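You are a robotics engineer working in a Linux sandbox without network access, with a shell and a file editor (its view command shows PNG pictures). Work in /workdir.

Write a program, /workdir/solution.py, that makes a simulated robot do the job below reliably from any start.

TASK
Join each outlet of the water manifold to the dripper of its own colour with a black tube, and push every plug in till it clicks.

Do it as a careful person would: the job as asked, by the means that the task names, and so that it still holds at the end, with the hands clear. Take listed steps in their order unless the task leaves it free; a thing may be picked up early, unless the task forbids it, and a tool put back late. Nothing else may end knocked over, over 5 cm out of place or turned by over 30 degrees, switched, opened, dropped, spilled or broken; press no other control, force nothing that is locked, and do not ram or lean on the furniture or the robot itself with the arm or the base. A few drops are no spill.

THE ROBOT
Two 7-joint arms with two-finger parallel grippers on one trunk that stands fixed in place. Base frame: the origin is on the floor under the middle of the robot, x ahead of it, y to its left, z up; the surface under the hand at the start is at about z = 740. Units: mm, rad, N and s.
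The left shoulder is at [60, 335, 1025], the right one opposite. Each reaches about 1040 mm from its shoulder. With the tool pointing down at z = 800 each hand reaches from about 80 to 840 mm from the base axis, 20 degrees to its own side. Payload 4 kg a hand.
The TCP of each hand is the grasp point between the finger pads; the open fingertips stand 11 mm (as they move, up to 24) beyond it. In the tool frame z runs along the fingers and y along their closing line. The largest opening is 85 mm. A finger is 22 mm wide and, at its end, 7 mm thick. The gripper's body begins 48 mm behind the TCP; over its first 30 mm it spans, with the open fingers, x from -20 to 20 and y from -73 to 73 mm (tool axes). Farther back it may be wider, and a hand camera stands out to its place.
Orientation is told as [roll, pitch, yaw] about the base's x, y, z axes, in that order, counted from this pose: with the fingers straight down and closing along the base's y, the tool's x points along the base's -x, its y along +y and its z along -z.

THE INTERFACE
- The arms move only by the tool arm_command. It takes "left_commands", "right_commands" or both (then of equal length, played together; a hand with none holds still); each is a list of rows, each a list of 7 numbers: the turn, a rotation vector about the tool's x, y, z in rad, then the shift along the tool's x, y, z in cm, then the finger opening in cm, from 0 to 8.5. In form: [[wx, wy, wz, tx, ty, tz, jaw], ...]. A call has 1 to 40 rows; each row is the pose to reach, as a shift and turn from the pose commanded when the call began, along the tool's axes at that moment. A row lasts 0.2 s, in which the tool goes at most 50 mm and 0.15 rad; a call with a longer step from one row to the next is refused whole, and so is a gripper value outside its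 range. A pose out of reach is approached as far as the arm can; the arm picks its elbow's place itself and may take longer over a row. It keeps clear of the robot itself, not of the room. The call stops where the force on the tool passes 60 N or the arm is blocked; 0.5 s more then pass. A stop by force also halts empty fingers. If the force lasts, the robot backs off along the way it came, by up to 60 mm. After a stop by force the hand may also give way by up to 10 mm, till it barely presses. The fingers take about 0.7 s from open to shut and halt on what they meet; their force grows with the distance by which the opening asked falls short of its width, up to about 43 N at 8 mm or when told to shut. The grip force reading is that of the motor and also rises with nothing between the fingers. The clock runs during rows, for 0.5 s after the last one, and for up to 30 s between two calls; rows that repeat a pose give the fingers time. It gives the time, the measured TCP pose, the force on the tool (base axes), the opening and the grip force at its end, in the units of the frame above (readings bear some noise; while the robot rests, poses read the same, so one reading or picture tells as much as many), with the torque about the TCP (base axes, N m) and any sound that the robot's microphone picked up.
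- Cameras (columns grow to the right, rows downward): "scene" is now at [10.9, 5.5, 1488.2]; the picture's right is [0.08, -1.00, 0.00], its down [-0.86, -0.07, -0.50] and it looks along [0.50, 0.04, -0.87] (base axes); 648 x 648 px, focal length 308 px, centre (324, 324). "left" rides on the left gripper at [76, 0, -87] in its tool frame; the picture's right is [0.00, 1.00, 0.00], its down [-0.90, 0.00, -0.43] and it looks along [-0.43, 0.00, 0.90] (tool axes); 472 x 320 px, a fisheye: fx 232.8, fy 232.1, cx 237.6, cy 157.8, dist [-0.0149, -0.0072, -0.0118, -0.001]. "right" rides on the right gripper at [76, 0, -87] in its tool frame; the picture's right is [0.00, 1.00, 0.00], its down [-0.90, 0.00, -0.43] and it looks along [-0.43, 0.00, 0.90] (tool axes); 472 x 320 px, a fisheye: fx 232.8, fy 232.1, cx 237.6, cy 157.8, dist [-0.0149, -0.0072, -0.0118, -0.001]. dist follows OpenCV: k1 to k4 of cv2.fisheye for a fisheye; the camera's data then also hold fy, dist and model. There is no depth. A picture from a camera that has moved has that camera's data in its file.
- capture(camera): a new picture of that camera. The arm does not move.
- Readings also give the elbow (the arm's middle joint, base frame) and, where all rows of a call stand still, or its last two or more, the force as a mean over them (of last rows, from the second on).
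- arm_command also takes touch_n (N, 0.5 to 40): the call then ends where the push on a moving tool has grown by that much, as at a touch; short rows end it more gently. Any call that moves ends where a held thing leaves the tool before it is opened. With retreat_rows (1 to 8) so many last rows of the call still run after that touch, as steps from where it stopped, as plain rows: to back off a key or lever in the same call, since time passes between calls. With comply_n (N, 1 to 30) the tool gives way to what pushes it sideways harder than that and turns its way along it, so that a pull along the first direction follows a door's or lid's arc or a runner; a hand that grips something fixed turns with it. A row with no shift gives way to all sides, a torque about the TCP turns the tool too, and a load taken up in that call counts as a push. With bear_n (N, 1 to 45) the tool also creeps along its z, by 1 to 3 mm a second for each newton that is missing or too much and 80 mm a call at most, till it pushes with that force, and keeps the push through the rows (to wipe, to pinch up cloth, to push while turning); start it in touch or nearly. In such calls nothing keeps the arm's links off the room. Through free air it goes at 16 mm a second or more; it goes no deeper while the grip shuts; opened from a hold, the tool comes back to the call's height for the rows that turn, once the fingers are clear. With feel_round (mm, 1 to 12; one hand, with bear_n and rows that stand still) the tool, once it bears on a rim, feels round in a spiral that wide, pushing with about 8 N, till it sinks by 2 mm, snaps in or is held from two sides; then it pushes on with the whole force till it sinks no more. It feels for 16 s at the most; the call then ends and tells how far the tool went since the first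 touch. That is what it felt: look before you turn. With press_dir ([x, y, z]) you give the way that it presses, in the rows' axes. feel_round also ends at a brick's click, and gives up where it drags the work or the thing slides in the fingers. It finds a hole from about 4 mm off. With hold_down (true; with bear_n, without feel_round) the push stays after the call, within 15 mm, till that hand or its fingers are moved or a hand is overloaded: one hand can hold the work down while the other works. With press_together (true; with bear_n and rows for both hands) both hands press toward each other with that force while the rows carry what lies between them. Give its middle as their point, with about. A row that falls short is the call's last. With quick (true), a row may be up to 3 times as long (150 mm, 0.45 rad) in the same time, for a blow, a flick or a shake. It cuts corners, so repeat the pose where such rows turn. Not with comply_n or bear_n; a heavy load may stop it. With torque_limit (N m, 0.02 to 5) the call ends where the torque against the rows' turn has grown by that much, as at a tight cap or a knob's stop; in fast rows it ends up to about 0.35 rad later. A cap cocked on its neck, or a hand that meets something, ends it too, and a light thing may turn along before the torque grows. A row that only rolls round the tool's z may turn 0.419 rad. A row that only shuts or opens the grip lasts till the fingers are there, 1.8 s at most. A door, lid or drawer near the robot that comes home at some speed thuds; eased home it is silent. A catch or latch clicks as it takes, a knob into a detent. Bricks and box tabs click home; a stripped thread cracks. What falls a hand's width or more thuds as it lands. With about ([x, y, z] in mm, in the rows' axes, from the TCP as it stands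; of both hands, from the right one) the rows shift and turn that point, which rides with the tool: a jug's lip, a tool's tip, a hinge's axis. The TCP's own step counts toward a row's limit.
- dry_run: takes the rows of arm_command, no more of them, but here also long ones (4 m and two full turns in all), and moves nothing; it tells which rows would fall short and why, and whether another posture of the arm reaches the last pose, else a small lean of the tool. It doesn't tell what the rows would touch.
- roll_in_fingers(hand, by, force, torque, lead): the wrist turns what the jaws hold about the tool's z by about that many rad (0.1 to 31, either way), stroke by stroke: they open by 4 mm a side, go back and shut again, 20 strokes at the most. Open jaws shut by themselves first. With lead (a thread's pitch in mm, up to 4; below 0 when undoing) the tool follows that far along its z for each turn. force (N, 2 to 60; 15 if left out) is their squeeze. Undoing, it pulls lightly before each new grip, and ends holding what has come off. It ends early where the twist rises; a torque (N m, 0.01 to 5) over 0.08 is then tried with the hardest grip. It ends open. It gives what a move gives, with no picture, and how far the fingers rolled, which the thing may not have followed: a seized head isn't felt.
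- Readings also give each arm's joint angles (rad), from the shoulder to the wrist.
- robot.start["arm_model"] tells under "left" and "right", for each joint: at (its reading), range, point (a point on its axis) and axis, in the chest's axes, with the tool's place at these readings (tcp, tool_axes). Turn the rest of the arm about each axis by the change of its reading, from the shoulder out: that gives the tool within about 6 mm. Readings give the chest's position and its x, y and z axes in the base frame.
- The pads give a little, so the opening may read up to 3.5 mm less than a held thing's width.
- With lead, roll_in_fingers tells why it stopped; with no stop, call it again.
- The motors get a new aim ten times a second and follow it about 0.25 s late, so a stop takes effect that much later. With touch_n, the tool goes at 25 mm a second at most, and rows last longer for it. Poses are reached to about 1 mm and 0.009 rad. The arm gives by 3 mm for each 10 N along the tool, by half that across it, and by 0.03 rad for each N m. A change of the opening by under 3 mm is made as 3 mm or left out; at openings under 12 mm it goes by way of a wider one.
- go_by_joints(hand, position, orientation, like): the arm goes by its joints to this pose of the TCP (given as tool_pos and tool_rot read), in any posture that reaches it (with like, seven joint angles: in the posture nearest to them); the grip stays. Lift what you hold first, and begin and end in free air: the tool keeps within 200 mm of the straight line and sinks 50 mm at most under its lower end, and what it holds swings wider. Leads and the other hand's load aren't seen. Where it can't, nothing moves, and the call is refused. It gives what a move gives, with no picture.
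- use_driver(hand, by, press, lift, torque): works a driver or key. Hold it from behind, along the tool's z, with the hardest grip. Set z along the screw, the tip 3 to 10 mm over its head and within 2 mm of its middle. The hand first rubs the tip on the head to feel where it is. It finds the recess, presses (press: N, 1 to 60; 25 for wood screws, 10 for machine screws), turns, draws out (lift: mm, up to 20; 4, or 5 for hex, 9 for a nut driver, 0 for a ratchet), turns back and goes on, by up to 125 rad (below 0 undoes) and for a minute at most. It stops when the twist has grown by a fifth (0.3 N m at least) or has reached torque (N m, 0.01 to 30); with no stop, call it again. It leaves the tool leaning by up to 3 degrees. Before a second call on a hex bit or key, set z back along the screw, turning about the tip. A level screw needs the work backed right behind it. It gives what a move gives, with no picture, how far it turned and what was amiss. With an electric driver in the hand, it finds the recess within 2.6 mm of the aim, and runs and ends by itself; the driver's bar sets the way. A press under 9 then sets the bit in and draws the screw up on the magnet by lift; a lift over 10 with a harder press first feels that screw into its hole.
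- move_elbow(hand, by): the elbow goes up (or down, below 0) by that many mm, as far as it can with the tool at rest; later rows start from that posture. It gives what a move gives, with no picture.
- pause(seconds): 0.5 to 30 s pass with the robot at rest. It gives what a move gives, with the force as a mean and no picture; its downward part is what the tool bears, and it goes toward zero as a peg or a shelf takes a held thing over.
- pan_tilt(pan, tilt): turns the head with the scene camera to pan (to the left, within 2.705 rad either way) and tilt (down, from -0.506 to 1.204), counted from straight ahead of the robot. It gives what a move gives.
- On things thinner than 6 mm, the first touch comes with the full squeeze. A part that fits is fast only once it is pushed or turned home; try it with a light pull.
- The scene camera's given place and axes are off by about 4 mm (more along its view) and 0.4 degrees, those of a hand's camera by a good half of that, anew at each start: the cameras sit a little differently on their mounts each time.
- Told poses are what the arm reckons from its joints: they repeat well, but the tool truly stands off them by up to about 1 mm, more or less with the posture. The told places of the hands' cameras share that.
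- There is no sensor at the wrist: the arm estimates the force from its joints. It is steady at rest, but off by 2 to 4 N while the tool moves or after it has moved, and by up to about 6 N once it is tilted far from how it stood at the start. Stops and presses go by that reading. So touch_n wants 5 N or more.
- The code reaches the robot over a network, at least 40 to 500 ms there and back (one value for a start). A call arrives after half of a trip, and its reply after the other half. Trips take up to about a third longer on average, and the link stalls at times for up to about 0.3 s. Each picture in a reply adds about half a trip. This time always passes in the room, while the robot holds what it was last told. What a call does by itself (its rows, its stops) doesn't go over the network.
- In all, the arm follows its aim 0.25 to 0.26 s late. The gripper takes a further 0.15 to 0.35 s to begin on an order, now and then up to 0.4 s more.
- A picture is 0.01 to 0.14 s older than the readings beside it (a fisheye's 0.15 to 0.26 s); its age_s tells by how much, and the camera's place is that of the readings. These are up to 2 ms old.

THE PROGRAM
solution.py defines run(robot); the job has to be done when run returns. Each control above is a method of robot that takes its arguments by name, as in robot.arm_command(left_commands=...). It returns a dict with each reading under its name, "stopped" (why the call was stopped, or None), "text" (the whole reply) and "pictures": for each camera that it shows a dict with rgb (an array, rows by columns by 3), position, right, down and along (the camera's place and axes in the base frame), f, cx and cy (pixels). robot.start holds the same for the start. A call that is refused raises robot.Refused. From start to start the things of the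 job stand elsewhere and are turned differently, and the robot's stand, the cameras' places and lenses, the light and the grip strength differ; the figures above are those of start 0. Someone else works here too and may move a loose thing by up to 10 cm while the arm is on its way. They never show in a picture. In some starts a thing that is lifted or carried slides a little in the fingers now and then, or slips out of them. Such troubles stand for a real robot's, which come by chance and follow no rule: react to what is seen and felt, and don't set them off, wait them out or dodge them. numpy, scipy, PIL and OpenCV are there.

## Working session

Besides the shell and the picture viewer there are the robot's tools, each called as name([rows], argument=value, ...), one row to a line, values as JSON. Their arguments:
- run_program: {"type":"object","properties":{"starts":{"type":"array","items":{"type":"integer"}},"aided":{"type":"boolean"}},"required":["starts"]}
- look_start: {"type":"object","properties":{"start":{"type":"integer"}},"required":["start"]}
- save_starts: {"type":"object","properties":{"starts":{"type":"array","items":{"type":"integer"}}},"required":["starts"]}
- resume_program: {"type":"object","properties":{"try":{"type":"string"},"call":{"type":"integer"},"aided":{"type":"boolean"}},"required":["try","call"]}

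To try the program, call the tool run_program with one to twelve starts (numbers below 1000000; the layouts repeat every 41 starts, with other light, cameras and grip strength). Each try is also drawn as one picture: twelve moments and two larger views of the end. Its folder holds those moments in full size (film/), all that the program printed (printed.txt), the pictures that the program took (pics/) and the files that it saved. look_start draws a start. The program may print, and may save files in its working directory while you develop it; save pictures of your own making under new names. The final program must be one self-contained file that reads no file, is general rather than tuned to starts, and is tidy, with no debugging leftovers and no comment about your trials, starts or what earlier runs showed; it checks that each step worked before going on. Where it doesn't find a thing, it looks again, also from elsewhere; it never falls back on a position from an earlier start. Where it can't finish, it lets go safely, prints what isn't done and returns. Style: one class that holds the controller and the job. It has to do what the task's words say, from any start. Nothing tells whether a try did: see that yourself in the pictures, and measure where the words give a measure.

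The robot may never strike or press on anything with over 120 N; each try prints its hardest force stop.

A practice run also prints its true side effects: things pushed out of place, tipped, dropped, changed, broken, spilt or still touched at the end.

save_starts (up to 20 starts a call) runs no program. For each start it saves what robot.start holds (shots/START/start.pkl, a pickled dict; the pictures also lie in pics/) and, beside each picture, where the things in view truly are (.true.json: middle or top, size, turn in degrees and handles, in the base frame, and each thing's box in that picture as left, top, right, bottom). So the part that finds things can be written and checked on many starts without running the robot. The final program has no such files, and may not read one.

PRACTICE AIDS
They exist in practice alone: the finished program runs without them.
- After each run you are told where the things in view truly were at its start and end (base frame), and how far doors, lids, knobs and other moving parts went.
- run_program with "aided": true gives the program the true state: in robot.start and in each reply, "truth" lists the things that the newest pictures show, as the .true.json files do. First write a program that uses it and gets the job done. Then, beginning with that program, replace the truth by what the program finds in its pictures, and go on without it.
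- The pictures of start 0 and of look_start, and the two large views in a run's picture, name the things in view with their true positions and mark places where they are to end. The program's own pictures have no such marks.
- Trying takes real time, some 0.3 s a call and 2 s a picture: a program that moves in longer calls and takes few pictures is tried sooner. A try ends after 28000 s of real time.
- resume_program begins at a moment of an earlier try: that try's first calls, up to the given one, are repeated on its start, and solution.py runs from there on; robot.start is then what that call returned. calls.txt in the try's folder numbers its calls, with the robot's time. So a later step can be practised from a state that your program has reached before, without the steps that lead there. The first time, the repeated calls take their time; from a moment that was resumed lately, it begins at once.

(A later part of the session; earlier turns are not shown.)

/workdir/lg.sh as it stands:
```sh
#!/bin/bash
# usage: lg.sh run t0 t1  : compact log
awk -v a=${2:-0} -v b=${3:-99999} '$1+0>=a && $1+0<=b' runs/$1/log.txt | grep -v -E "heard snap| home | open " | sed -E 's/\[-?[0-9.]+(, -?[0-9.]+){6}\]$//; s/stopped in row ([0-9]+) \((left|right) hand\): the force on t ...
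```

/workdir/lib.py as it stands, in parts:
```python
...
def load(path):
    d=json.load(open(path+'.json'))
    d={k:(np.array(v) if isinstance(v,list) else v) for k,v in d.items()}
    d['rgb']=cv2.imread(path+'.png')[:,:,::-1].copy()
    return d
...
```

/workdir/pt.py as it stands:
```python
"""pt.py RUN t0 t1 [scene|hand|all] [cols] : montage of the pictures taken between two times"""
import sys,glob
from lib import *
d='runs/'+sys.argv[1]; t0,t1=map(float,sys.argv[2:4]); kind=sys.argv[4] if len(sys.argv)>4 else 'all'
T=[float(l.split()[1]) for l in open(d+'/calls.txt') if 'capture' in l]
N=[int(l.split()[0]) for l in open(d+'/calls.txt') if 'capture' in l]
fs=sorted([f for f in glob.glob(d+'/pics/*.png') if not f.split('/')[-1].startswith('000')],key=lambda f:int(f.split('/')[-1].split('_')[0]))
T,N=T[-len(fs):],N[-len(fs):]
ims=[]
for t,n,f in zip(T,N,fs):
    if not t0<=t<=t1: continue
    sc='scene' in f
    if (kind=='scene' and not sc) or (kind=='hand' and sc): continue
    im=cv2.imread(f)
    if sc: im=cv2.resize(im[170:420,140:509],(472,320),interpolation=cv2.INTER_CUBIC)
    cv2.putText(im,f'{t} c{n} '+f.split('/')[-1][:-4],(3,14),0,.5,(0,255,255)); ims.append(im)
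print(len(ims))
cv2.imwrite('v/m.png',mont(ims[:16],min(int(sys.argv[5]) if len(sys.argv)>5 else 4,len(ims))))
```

View /workdir/v/m.png

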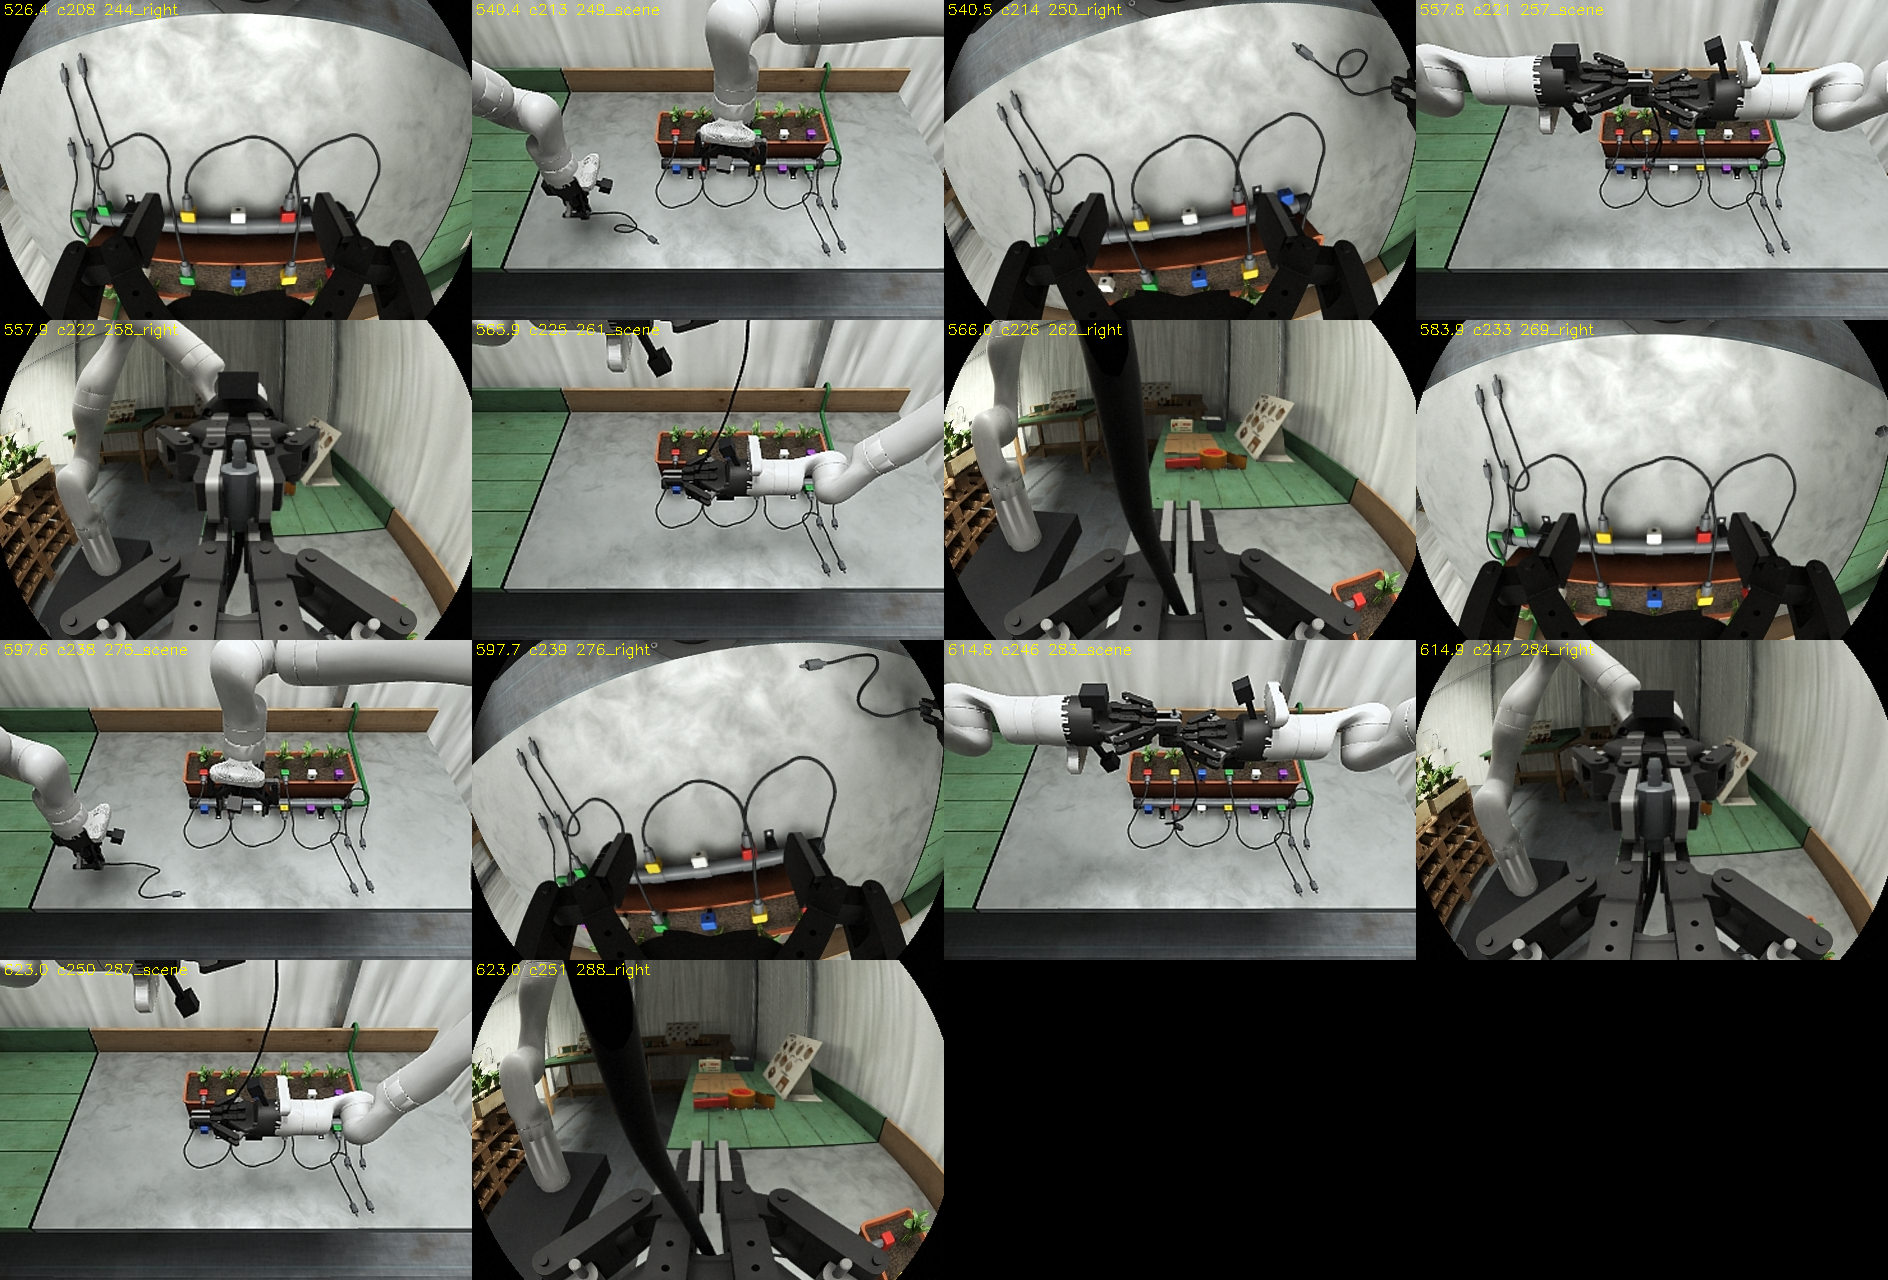

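```bash
cd /workdir && ./lg.sh 022_start3 50 150 200 | grep -v -E "push|gauge|state"; echo; ./lg.sh 022_start4 385 800 200 | grep -v -E "push|gauge|state|spot| comb$"; python3 pt.py 022_start3 75 125 && cp v/m.png v/a.png; python3 pt.py 022_start4 640 730 && python3 -c "
import cv2,numpy as np
a=cv2.imread('v/a.png');b=cv2.imread('v/m.png');cv2.imwrite('v/m.png',np.vstack([a[:640],b[-640:]]))"
```

```text
  68.3 spot [445.91,-110.0] 68.15 curl -30.0
  81.6 landed [([518.68,-12.18,2.81],0.0,4.4),([532.31,27.31,2.81],0.0,4.8)]
  81.6 comb
 107.1   short right [490.91,21.87,1272.95,0.0,-1.57,-4.71] [1.19,-21.67,-74.15,0.0,0.01,-0.01] touch@10[-1.9,2.9,-4.2] 
 107.1   short left [490.91,-45.27,1059.05,0.0,1.57,1.57] [0.09,20.87,72.35,-0.01,-0.0,-0.0] touch@10[-0.1,5.7,4.4] 
 107.1   combed [-0.1,5.7,4.4] 6.8 14.8
 111.3 heard thud
 111.3   short left [489.9,155.4,1133.3,-0.01,1.57,1.57] [-16.5,-47.1,9.9,-0.01,0.01,-0.07] stopped in row 6 (right hand): the force on the tool passed its limit at 64 [4.4,6.7,-1.3] 
 114.7 put down right [490.1,-151.2,1179.3,-0.0,0.0,-4.72] 0.0
 128.0 survey [(450,196,3.4),(536,72,1.4),(574,307,8.1),(574,349,3.7),(533,27,1.4),(519,-12,1.4),(537,114,1.6),(517,-203,3.8),(435,235,3.8),(535,-241,3.9)]
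 140.1 heard thud,thud
 141.9 pick left [535.87,71.97,3.12] [[-0.33,1.3,-0.0]]
 146.7   grasp [-0.34,-0.26,0.7,0.0,0.0,-0.0] 14.8 [0.0,-1.0,0.3]

 413.9 landed [([379.97,247.59,3.22],0.0,4.6)]
 442.4   combed [-3.6,1.1,2.7] 8.2 14.8
 479.1 landed [([380.28,247.45,3.21],0.0,4.6),([337.95,36.88,3.01],0.0,4.9)]
 507.5   combed [-1.1,0.0,3.2] 7.0 14.8
 542.0 landed [([337.52,36.44,3.0],85.0,4.4),([337.59,61.77,3.14],44.0,4.6),([324.6,-131.35,3.26],0.0,5.0)]
 570.2   combed [-1.9,0.9,2.9] 7.4 14.8
 606.8 landed [([379.81,247.56,3.21],0.0,4.6),([337.66,37.11,3.01],7.0,5.0)]
 634.8   combed [-2.7,-1.8,3.7] 5.9 14.8
 668.9 landed [([337.42,36.52,3.0],85.0,4.5),([336.07,61.02,3.15],38.0,4.7)]
 697.2   combed [-2.6,-0.6,2.7] 7.4 14.8
 734.2 landed [([380.01,247.3,3.21],0.0,4.5),([377.02,288.98,3.22],0.0,4.9)]
 734.2 put down right [334.9,-123.9,810.9,-0.0,0.01,-1.57] 14.8
 742.5 heard thud,thud
 747.1 survey [(335,36,4.3),(327,61,7.2),(324,-132,3.4),(470,-395,3.6),(328,-174,3.5),(380,247,3.6),(449,-431,3.8),(377,289,4.0)]
 761.5 pick right [324.49,-132.47,3.24] [[-0.17,0.14,-0.0]]
 766.9   grasp [0.21,0.03,0.1,-0.0,-0.0,0.0] 14.8 [-1.6,-2.0,-0.1]
6
8
```

View /workdir/v/m.png

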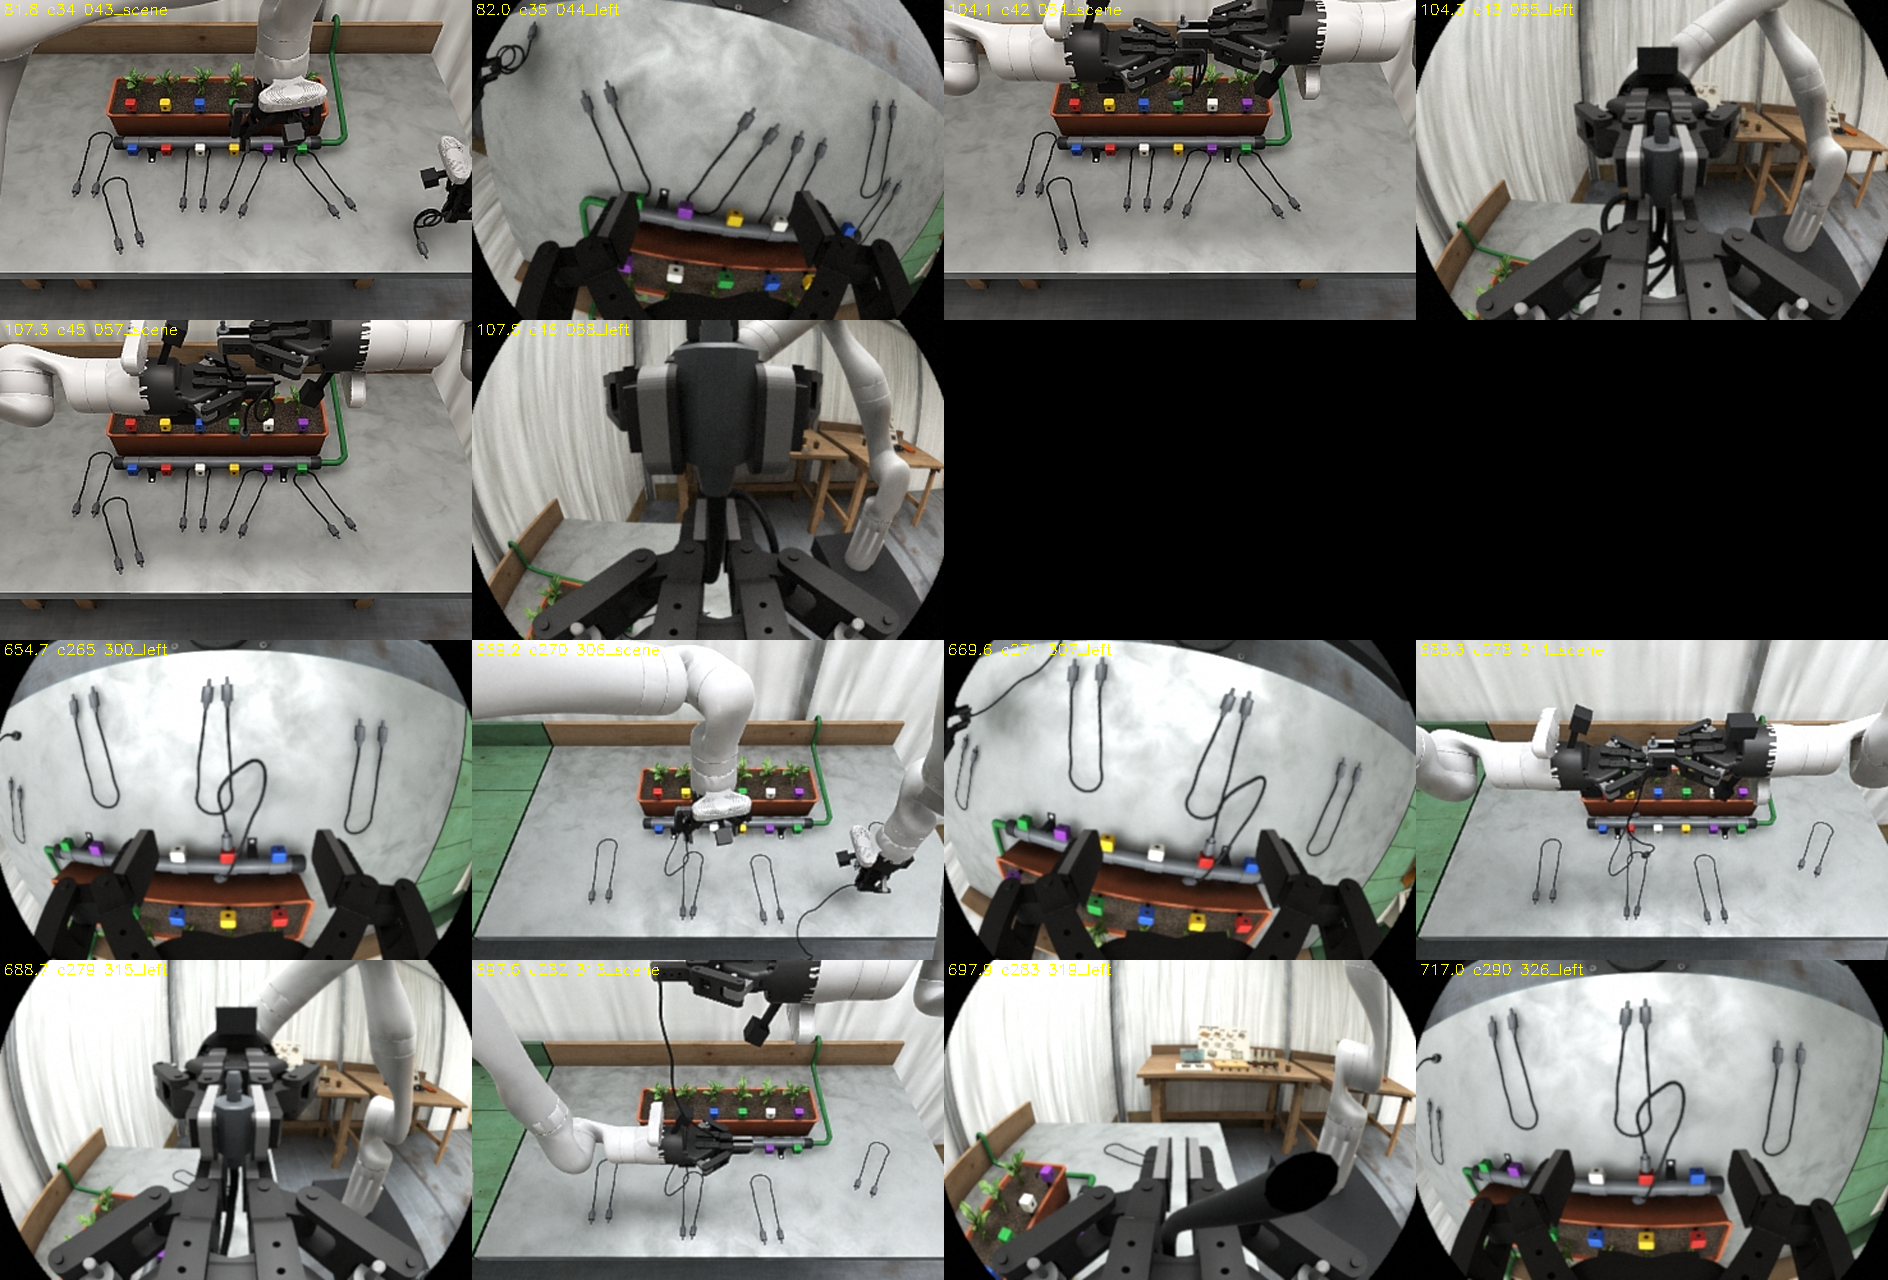

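```bash
cd /workdir && grep -h " short " runs/019_start*/log.txt | grep " None " | sed -E 's/, /,/g' | awk '{print $3,$4,$5,$8}' | cut -c1-170 | awk 'NR%2==1' | head -24; python3 - <<'P'
import pickle
s=pickle.load(open('/workdir/shots/0/start.pkl','rb'))
print([j['range'] for j in s['arm_model']['left']['joints']] if 'joints' in s['arm_model']['left'] else s['arm_model']['left'])
P
```

```text
left [275.43,235.69,796.12,0.0,0.9,1.57] [-0.43,-12.09,5.28,0.0,-0.75,0.0] [-2.421,-0.457,-2.426,2.531,-1.091,0.503,2.543]
left [275.43,235.69,796.12,0.0,0.9,1.57] [-0.13,-11.39,5.48,0.0,-0.72,-0.0] [-2.119,-0.707,-1.873,2.529,-1.23,0.911,2.81]
left [279.8,242.05,795.0,0.0,0.9,1.57] [0.7,-8.85,4.5,0.01,-0.64,-0.01] [-2.213,-0.942,-1.653,2.525,-1.243,1.281,3.058]
left [299.8,182.05,795.0,0.0,0.9,1.57] [-0.7,-4.45,3.4,0.01,-0.37,-0.0] [-3.06,-0.571,-2.883,2.524,-1.37,0.672,3.065]
left [275.43,231.34,796.59,0.0,0.9,1.57] [0.67,-10.84,5.11,0.0,-0.7,-0.0] [-2.068,-0.902,-1.648,2.529,-1.25,1.194,2.913]
left [448.0,312.66,917.57,-0.35,0.0,0.3] [-28.2,-61.66,0.23,0.06,-0.0,0.21] [-3.056,-0.223,-2.957,2.128,-0.466,0.724,3.063]
{'at': [0.05149, 0.21555, -0.41452, 1.53973, 0.08901, 1.40482, 2.66529], 'range': [[-3.05433, 3.05433], [-2.19911, 2.19911], [-3.05433, 3.05433], [0.03491, 2.53073], [-3.05433, 3.05433], [-2.04204, 2.04204], [-3.05433, 3.05433]], 'point': [[60.0, 330.0, -128.4], [60.3, 335.4, 0.0], [105.6, 339.4, 205.5], [147.7, 331.4, 411.6], [328.0, 232.2, 377.7], [420.9, 184.6, 360.2], [421.0, 184.7, 192.7]], 'axis': [[0.0, 0.0, -1.0], [0.0514, 0.9987, 0.0], [0.2136, -0.011, 0.9769], [0.44, 0.8938, -0.0862], [0.8784, -0.4484, -0.1653], [0.4549, 0.8906, 0.0016], [0.0006, 0.0014, -1.0]], 'slides': [False, False, False, False, False, False, False], 'tcp': [421.1, 184.9, 50.7], 'tool_axes':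 [[-1.0, -0.0041, -0.0006], [-0.0041, 1.0, 0.0014], [0.0006, 0.0014, -1.0]]}
```

```bash
cd /workdir && ls && cat build.sh mk.sh ev.sh lg.sh && wc core.py job.py exp.py && cat core.py
```

```text
base.py
build.sh
cal.pkl
core.py
core_v1.py
ev.sh
exp.py
fix.json
gauge.pkl
held.pkl
held.py
job.py
job_v1.py
job_v1b.py
lg.sh
lib.py
mc.py
mk.sh
mont.py
mt.py
pics
pt.py
pushes.py
runs
shots
solution.py
start0
t_cal.py
t_dims.py
t_fix.py
t_gauge.py
t_gauge_data.py
t_held.py
t_held_data.py
t_misc.py
t_plug.py
t_rough.py
t_str.py
v
#!/bin/bash
cd /workdir
if [ "$1" = final ]; then cat core.py job.py | grep -v '#D$' | cat -s > /tmp/s.py; python3 - <<'P'
import re
s=''.join(l for l in open('/workdir/core.py').readlines()+open('/workdir/job.py').readlines() if not l.rstrip().endswith('#D'))
s=re.sub(r'\n\n\n+(    [^ ])',r'\n\n\1',s)
open('/workdir/solution.py','w').write(s)
P
else cat core.py job.py > solution.py; fi
python3 -c "import ast;ast.parse(open('/workdir/solution.py').read())" && wc -l solution.py
#!/bin/bash
# usage: mk.sh exp.py  -> solution.py = core + job (without run) + exp
cd /workdir; cat core.py job.py $1 > solution.py
#!/bin/bash
# one-letter event summary per run
for d in runs/$1_start*; do echo -n "$(basename $d): "; awk '
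/ survey /{printf " S"} / spread /{printf "w"} / pick /{printf ($0 ~ /\[\]$/ ? "?" : "p")} / hooked /{printf "H"} / comb$/{printf "C"} / landed /{printf "L"}
/ taut True/{printf "t"} / taut False/{printf "F"} / line up /{printf "i"} / feel /{printf "f"} /heard.*snap/{printf "*"} /heard.*pop/{printf "o"} /heard.*thud/{printf "!"} / unplug /{printf "U"} / put down /{printf "D"} / open /{printf " O"}
END{print ""}' $d/log.txt; done
#!/bin/bash
# usage: lg.sh run t0 t1  : compact log
awk -v a=${2:-0} -v b=${3:-99999} '$1+0>=a && $1+0<=b' runs/$1/log.txt | grep -v -E "heard snap| home | open " | sed -E 's/\[-?[0-9.]+(, -?[0-9.]+){6}\]$//; s/stopped in row ([0-9]+) \((left|right) hand\): the force on the tool changed by.{0,12}/touch@\1/; s/, /,/g' | cut -c1-${4:-170}
  365  2283 17824 core.py
  648  3763 33728 job.py
   23   157  1278 exp.py
 1036  6203 52830 total
import itertools

import cv2
import numpy as np
from scipy.optimize import least_squares, linear_sum_assignment
from scipy.spatial.transform import Rotation

SIDE = {"left": 1, "right": -1}
TABLE = 740.0
DOWN = np.diag([-1.0, 1.0, -1.0])
COLUMNS = 6
SPACING = 76.0
SETBACK = (0.0, 70.0)
HEIGHT = (34.0, 104.0)
PLUG_Z = TABLE + 7.0
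PLUG_PARTS = ((-30.0, -20.5, 2.3, 2.3), (-20.5, -12.5, 3.2, 4.5), (-12.5, 9.5, 7.6, 7.6), (9.5, 20.5, 2.7, 2.7))


def frame(pose):
    return Rotation.from_euler("ZXY", [pose[5], pose[3], pose[4]]).as_matrix() @ DOWN


def heading(yaw):
    return np.array([np.cos(yaw), np.sin(yaw), 0.0])


def wrap(angle):
    return (angle + np.pi) % (2 * np.pi) - np.pi


def remount(picture, error):
    axes = np.array([picture["right"], picture["down"], picture["along"]])
    return dict(picture, eye=picture["position"] + error[:3] @ axes,
                axes=Rotation.from_rotvec(error[3:]).as_matrix() @ axes)


def project(view, points):
    q = (np.asarray(points, float) - view["eye"]) @ view["axes"].T
    if "dist" in view:
        radius = np.hypot(q[..., 0], q[..., 1]) + 1e-9
        angle = np.minimum(np.arctan2(radius, q[..., 2]), 1.4)
        scale = angle * np.polyval([*view["dist"][::-1], 1.0], angle ** 2) / radius
    else:
        scale = 1 / np.maximum(q[..., 2], 1.0)
    return q[..., :2] * scale[..., None] * [view["f"], view.get("fy", view["f"])] + [view["cx"], view["cy"]]


def grid(origin, first, second, along_first, along_second):
    return (np.asarray(origin, float) + along_first[:, None, None] * np.asarray(first, float)
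            + along_second[None, :, None] * np.asarray(second, float))


def sample(view, image, points, outside=0):
    pixels = project(view, points).astype(np.float32)
    return cv2.remap(image, pixels[..., 0], pixels[..., 1], cv2.INTER_LINEAR, borderValue=outside)


def lattice(place):
    """Hole centres [row, column] of the fixture at (x, y, yaw); row 0 are the outlets, column 0 is leftmost."""
    across = ((COLUMNS - 1) / 2 - np.arange(COLUMNS))[:, None] * SPACING * heading(place[2] + np.pi / 2)
    return np.array([[place[0], place[1], TABLE + up] + back * heading(place[2]) + across
                     for back, up in zip(SETBACK, HEIGHT)])


def coloured_spots(rgb):
    """Pixels of the small patches whose colour stands out most from their surroundings."""
    chroma = cv2.cvtColor(rgb.astype(np.float32) / 255, cv2.COLOR_RGB2Lab)[..., 1:].copy()
    contrast = np.linalg.norm(cv2.GaussianBlur(chroma, (0, 0), 2) - cv2.GaussianBlur(chroma, (0, 0), 5), axis=2)
    rows, columns = np.nonzero((contrast == cv2.dilate(contrast, np.ones((11, 11)))) & (contrast > 8))
    best = np.argsort(-contrast[rows, columns])[:30]
    return np.c_[columns[best], rows[best]].astype(float)


def rough_place(view):
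    spots = coloured_spots(view["rgb"])
    if len(spots) < 7:
        return None
    rays = np.c_[(spots - [view["cx"], view["cy"]]) / view["f"], np.ones(len(spots))] @ view["axes"]
    level = view["eye"] + rays * ((TABLE + HEIGHT[0] - view["eye"][2]) / rays[:, 2:])

    def misses(place):
        cubes = lattice(place).reshape(-1, 3) + 10 * heading(place[2]) + [0, 0, 4]
        offsets = project(view, cubes)[:, None] - spots
        nearest = np.linalg.norm(offsets, axis=2).argmin(1)
        return offsets[np.arange(len(cubes)), nearest]

    def misfit(place):
        return np.minimum(np.linalg.norm(misses(place), axis=1), 4).sum()

    guesses = []
    for (i, a), (j, b) in itertools.permutations(enumerate(level), 2):
        steps = round(np.linalg.norm(a - b) / SPACING)
        yaw = wrap(np.arctan2(a[1] - b[1], a[0] - b[0]) - np.pi / 2)
        if 2 <= steps < COLUMNS and abs(np.linalg.norm(a - b) - steps * SPACING) < 10 and abs(yaw) < 0.8:
            for column in range(COLUMNS - steps):
                middle = a - ((COLUMNS - 1) / 2 - column) * SPACING * heading(yaw + np.pi / 2) - 8 * heading(yaw)
                guesses.append([middle[0], middle[1], yaw])
    if not guesses:
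        return None
    place = least_squares(lambda p: misses(p).ravel(), min(guesses, key=misfit), loss="cauchy",
                          x_scale=[1, 1, 0.01]).x
    return place if (np.linalg.norm(misses(place), axis=1) < 3).sum() >= 8 else None


def face_patch(view, hole, yaw, half):
    """The picture laid on the socket's face, at 0.5 mm a pixel, and the points it was taken at."""
    steps = np.arange(-half, half + 0.25, 0.5)
    points = grid(hole, [0, 0, 1], heading(yaw + np.pi / 2), steps, steps)
    return sample(view, view["rgb"].astype(np.float32), points), points


def hole_response(view, hole, yaw, reach):
    """How much each spot within reach of the expected one looks like a dark hole in a plain face."""
    patch, points = face_patch(view, hole, yaw, reach + 8)
    light = patch.max(2)
    v, u = np.mgrid[-16:17, -16:17].reshape(2, -1) / 2
    radius = np.hypot(u, v)
    inside = radius <= 8
    shading = np.linalg.qr(np.c_[inside, u * inside, v * inside])[0]
    shape = np.clip(radius - 3, 0, 1.5) * inside
    shape -= shading @ (shading.T @ shape)

    def correlate(image, kernel):
        return cv2.filter2D(image.astype(float), -1, kernel.reshape(33, 33))[16:-16, 16:-16]

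    spread = correlate(light ** 2, inside * 1.0) - sum(correlate(light, base) ** 2 for base in shading.T)
    score = correlate(light, shape / np.linalg.norm(shape)) / np.sqrt(np.maximum(spread, 0) + 9 * inside.sum())
    return score, points[16:-16, 16:-16]


def faces_camera(view, hole, yaw):
    sight = view["eye"] - hole
    u, v = project(view, hole)
    return 30 < u < 442 and 15 < v < 300 and -sight @ heading(yaw) > 0.4 * np.linalg.norm(sight)


def find_holes(view, place, reach):
    """Pixels of the open holes, by (row, column); all are sought together first, then each by itself."""
    holes = lattice(place)
    maps = {key: hole_response(view, holes[key], place[2], reach) for key in np.ndindex(holes.shape[:2])
            if faces_camera(view, holes[key], place[2])}
    found = {}
    for key, (score, points) in maps.items():
        together = sum(cv2.dilate(np.maximum(other, 0) ** 3, np.ones((5, 5)))
                       for (row, _), (other, _) in maps.items() if row == key[0])
        shift = points[np.unravel_index(together.argmax(), score.shape)]
        score = np.where(np.linalg.norm(points - shift, axis=2) < 4, score, 0)
        if score.max() > 0.7:
            weight = np.maximum(score - 0.85 * score.max(), 0)
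            found[key] = project(view, np.tensordot(weight, points) / weight.sum())
    return found


def calibrate(pictures, place):
    """Fits the fixture's place and the hand cameras' mounting errors to the holes in (hand, picture) pairs."""
    prior = np.tile([2.0, 2.0, 3.0, 0.005, 0.005, 0.005], 2)

    def mounts(x):
        return dict(zip(SIDE, x[3:].reshape(2, 6)))

    def residuals(x):
        holes, out = lattice(x), [x[3:] / prior]
        for (hand, picture), found in zip(pictures, sightings):
            view = remount(picture, mounts(x)[hand])
            out += [(project(view, holes[key]) - pixel) / 0.5 for key, pixel in found.items()]
        return np.concatenate(out)

    def sight(x, reach):
        return [find_holes(remount(picture, mounts(x)[hand]), x, reach) for hand, picture in pictures]

    guesses = [np.r_[place + [ahead, 0, 0], np.zeros(12)] for ahead in (0, -12, 12, -24, 24, -36, 36)]
    x = max(guesses, key=lambda guess: sum(map(len, sight(guess, 16))))
    for reach in (16, 4):
        sightings = sight(x, reach)
        x = least_squares(residuals, x, loss="cauchy", f_scale=2.0, x_scale=np.r_[1, 1, 0.005, prior]).x
    good = np.linalg.norm(residuals(x)[12:].reshape(-1, 2), axis=1) < 3
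    return x[:3], mounts(x), sightings, good


def match_colours(views, sightings, place):
    """For each outlet's column, the column of the dripper whose face has the same colour."""
    holes = lattice(place)
    tints = np.zeros(holes.shape)
    for key in np.ndindex(holes.shape[:2]):
        faces = []
        for view in [view for view, found in zip(views, sightings) if key in found] or views:
            patch, points = face_patch(view, holes[key], place[2], 8)
            colour = np.median(patch[np.linalg.norm(points - holes[key], axis=2) > 5.5], axis=0) + 1
            faces.append(colour / np.linalg.norm(colour))
        tints[key] = np.median(faces, axis=0)
    return linear_sum_assignment(np.linalg.norm(tints[0][:, None] - tints[1], axis=2) ** 2)[1]


def table_edge(view, place):
    """The x at which the table ends in front of the manifold, or at which the view of it ends."""
    xs, ys = np.arange(place[0] - 150, place[0] - 450, -2.0), view["eye"][1] + np.arange(-200, 201.0, 4)
    points = grid([0, 0, TABLE], [1, 0, 0], [0, 1, 0], xs, ys)
    colour = np.log(sample(view, view["rgb"].astype(np.float32), points) + 5)
    step = np.median(np.linalg.norm(colour[3:] - colour[:-3], axis=2), axis=1)
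    beyond = (step > max(0.1, 3 * np.median(step))) | (project(view, points[3:, len(ys) // 2])[:, 1] < 2)
    return xs[2 + np.argmax(beyond)] if beyond.any() else xs[-1]


def shade_map(view, xs, ys):
    """Top view at the height of a lying plug: brightness as a share of the bare table's, and where it is seen."""
    points = grid([0, 0, PLUG_Z], [1, 0, 0], [0, 1, 0], xs, ys)
    light = sample(view, view["rgb"].astype(np.float32).mean(2), points)
    u, v = np.moveaxis(project(view, points), 2, 0)
    size = int(34 / (xs[1] - xs[0])) | 1
    smooth = cv2.GaussianBlur(light, (0, 0), 2 / (xs[1] - xs[0]))
    bare = cv2.GaussianBlur(cv2.morphologyEx(smooth, cv2.MORPH_CLOSE, np.ones((size, size), np.uint8)), (0, 0), size / 8)
    return light / (bare + 1), (np.hypot(u - 236, v - 160) < 225) & (v > 1) & (v < 200)


def plug_cover(place, shape):
    """Share of each cell of a picture that a plug covers; place takes its (along, across, up) to (column, row)."""
    canvas = np.zeros((4 * shape[0], 4 * shape[1]), np.uint8)
    angle = np.linspace(0, 2 * np.pi, 24, endpoint=False)
    ring = np.c_[0 * angle, np.cos(angle), np.sin(angle)]
    for start, end, start_radius, end_radius in PLUG_PARTS:
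        pixels = place(np.r_[ring * start_radius + [start, 0, 0], ring * end_radius + [end, 0, 0]])
        cv2.fillConvexPoly(canvas, cv2.convexHull(np.round((4 * pixels + 1.5) * 16).astype(np.int32)), 255, shift=4)
    return cv2.resize(canvas.astype(np.float32) / 255, shape[::-1], interpolation=cv2.INTER_AREA)


def plug_outline(along, across, slant=(0.0, 0.0)):
    """The top view of a lying plug, seen along a line that leans by slant from the vertical."""
    flatten = np.array([[0, 1], [1, 0], slant[::-1]])
    return plug_cover(lambda rims: (rims @ flatten - [across[0], along[0]]) / (along[1] - along[0]), (len(along), len(across)))


def refine(misfit, guess, scale, **options):
    """Least squares, with differences wide enough to reach across pixels."""
    steps = least_squares(lambda s: misfit(guess + (s - 10) * scale), np.full(len(guess), 10.0), diff_step=0.04, **options).x
    return guess + (steps - 10) * scale


def darkness(shade):
    return np.clip((0.92 - shade) / 0.3, 0, 1)


def plug_candidates(dark, cell):
    """(row, column, yaw) of the cells of a top view that look most like a plug's middle."""
    steps = np.arange(-round(28 / cell), round(28 / cell) + 1) * cell
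    outline = plug_outline(steps, steps)
    near = cv2.dilate(outline, np.ones((int(9 / cell) | 1,) * 2, np.uint8)) * (steps[:, None] > -24)
    scores = []
    yaws = np.radians(np.arange(0, 360, 10))
    for yaw in yaws:
        turn = cv2.getRotationMatrix2D((len(steps) // 2,) * 2, np.degrees(yaw), 1)
        shape, weight = (cv2.warpAffine(image.astype(np.float32), turn, outline.shape) for image in (outline, near))
        weight /= weight.sum()
        shape -= (shape * weight).sum()
        shape /= np.sqrt((shape ** 2 * weight).sum())
        spread = cv2.filter2D(dark ** 2, -1, weight) - cv2.filter2D(dark, -1, weight) ** 2
        scores.append(cv2.filter2D(dark, -1, shape * weight) / np.sqrt(np.maximum(spread, 0) + 0.01))
    best = np.max(scores, axis=0)
    peaks = (best == cv2.dilate(best, np.ones((int(14 / cell) | 1,) * 2, np.uint8))) & (best > 0.5)
    return [(row, column, yaws[np.argmax([score[row, column] for score in scores])])
            for row, column in zip(*np.nonzero(peaks))]


def plug_patch(shade, xs, ys, pose, along, across):
    points = grid([pose[0], pose[1], 0], heading(pose[2]), heading(pose[2] + np.pi / 2), along, across)
    cells = ((points[..., :2] - [xs[0], ys[0]]) / (xs[1] - xs[0])).astype(np.float32)
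    return cv2.remap(shade, cells[..., 1], cells[..., 0], cv2.INTER_LINEAR, borderMode=cv2.BORDER_REPLICATE)


def fit_plug(view, shade, xs, ys, guess):
    """Refines a plug's (x, y, yaw of its tip) by its outline, and rates it.

    match: how well the outline fits; paler: how much lighter it is than its tube; crowd: mm^2 of tube at its flanks.
    """
    along, across = np.arange(-25, 27.0), np.arange(-25, 26.0)
    sight = np.array([guess[0], guess[1], PLUG_Z]) - view["eye"]
    slant = [sight @ heading(guess[2] + turn) / -sight[2] for turn in (0, np.pi / 2)]
    outline = cv2.GaussianBlur(plug_outline(along, across, slant), (0, 0), 0.7)
    weight = cv2.dilate(outline, np.ones((7, 7), np.uint8))

    def misfit(pose):
        return (weight * (darkness(plug_patch(shade, xs, ys, pose, along, across)) - outline)).ravel()

    pose = refine(misfit, guess, [1, 1, 0.06], loss="soft_l1", f_scale=0.3, max_nfev=20)
    patch = plug_patch(shade, xs, ys, pose, along, across)
    body = patch[np.ix_(np.abs(along + 1.5) < 8, np.abs(across) < 5)]
    tube = plug_patch(shade, xs, ys, pose, np.arange(-32, -23.0), np.arange(-4, 5.0)).min(1)
    flanks = (np.abs(along[:, None] + 5) < 15) & (np.abs(across) < 24) & (cv2.dilate(outline, np.ones((5, 5))) < 0.1)
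    return {"pose": pose, "match": 1 - (misfit(pose) ** 2).sum() / (outline ** 2).sum(),
            "paler": np.percentile(body, 25) - np.median(tube), "crowd": float((patch[flanks] < 0.5).sum())}


def apart(first, second):
    return np.hypot(first[0] - second[0], first[1] - second[1])


def distinct(plugs):
    kept = []
    for plug in sorted(plugs, key=lambda plug: -plug["match"]):
        if all(apart(plug["pose"], other["pose"]) > 14 for other in kept):
            kept.append(plug)
    return kept


def find_plugs(view, low, high, cell):
    """Plugs that lie on the table between the corners low and high."""
    xs, ys = (np.arange(a - 40, b + 40, cell) for a, b in zip(low, high))
    shade, seen = shade_map(view, xs, ys)
    plugs = []
    for row, column, yaw in plug_candidates(darkness(shade), cell):
        if seen[row, column] and low[0] < xs[row] < high[0] and low[1] < ys[column] < high[1]:
            guesses = ([xs[row], ys[column], yaw], [xs[row] - 3 * np.cos(yaw), ys[column] - 3 * np.sin(yaw), yaw + np.pi])
            plug = max((fit_plug(view, shade, xs, ys, np.array(guess)) for guess in guesses), key=lambda fit: fit["match"])
            if plug["match"] > 0.86 or (plug["match"] > 0.7 and plug["paler"] > 0.15):
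                plugs.append(plug)
    return distinct(plugs)


def plug_axes(rise):
    """A held plug's along, across and up in the tool's frame, where its tip rises by that angle."""
    return np.array([[-np.cos(rise), 0, -np.sin(rise)], [0, 1, 0], [np.sin(rise), 0, -np.cos(rise)]])


def held_plug(view, middle):
    """How a plug sits in the fingers: its middle, the angle by which its tip rises, and the misfit of that.

    The view is given in the tool's frame and has the bare table behind the plug; middle is where that was last known.
    """
    corner = np.round(project(view, middle)).astype(int) - [8, 38]
    light = view["rgb"][corner[1]:corner[1] + 76, corner[0]:corner[0] + 17].mean(2)
    bare = np.interp(np.arange(76), [15, 56], [np.percentile(light[:15], 90), np.percentile(light[56:], 90)])
    dark = darkness(light / (bare[:, None] + 1))
    slide = np.cross(middle - view["eye"], [0, 1, 0]) / np.linalg.norm(middle - view["eye"])

    def misfit(x):
        centre = middle + x[0] * slide + [0, x[1], 0]
        cover = plug_cover(lambda rims: project(view, rims @ plug_axes(x[2]) + centre) - corner, dark.shape)
        return (dark - cv2.GaussianBlur(cover, (0, 0), 0.7)).ravel()

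    guesses = np.array(list(itertools.product(range(-6, 7), [0], np.arange(-0.7, 0.75, 0.1))))
    x = refine(misfit, min(guesses, key=lambda guess: (misfit(guess) ** 2).sum()), [1, 1, 0.1])
    return middle + x[0] * slide, x[2], (misfit(x) ** 2).sum()


def find_strands(view, low, high):
    """(x, y, yaw) of the places between the corners where a tube lies with room for a finger on either side."""
    xs, ys = (np.arange(a, b, 1.25) for a, b in zip(low, high))
    shade, seen = shade_map(view, xs, ys)
    dark = ((shade < 0.65) | ~seen).astype(np.float32)
    steps = np.arange(-24, 25) * 1.25
    strands = []
    for yaw in np.radians(np.arange(0, 180, 12)):
        along, across = (np.abs(steps[:, None] * np.cos(turn) + steps * np.sin(turn)) for turn in (yaw, yaw + np.pi / 2))
        line, flanks = (cv2.filter2D(dark, -1, mask / mask.sum(), borderType=cv2.BORDER_REPLICATE)
                        for mask in ((along < 14) & (across < 1.3), (along < 14) & (np.abs(across - 14) < 8)))
        strands += [np.array([xs[row], ys[column], yaw]) for row, column in zip(*np.nonzero((line > 0.9) & (flanks < 0.01)))]
    return strands


def room_map(view, xs, ys):
    """For each cell of the table, the distance to the nearest thing or unseen spot."""
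    shade, seen = shade_map(view, xs, ys)
    clear = (cv2.GaussianBlur(shade, (0, 0), 0.7) > 0.7) & seen
    return cv2.distanceTransform(clear.astype(np.uint8), cv2.DIST_L2, 5) * (xs[1] - xs[0])
```

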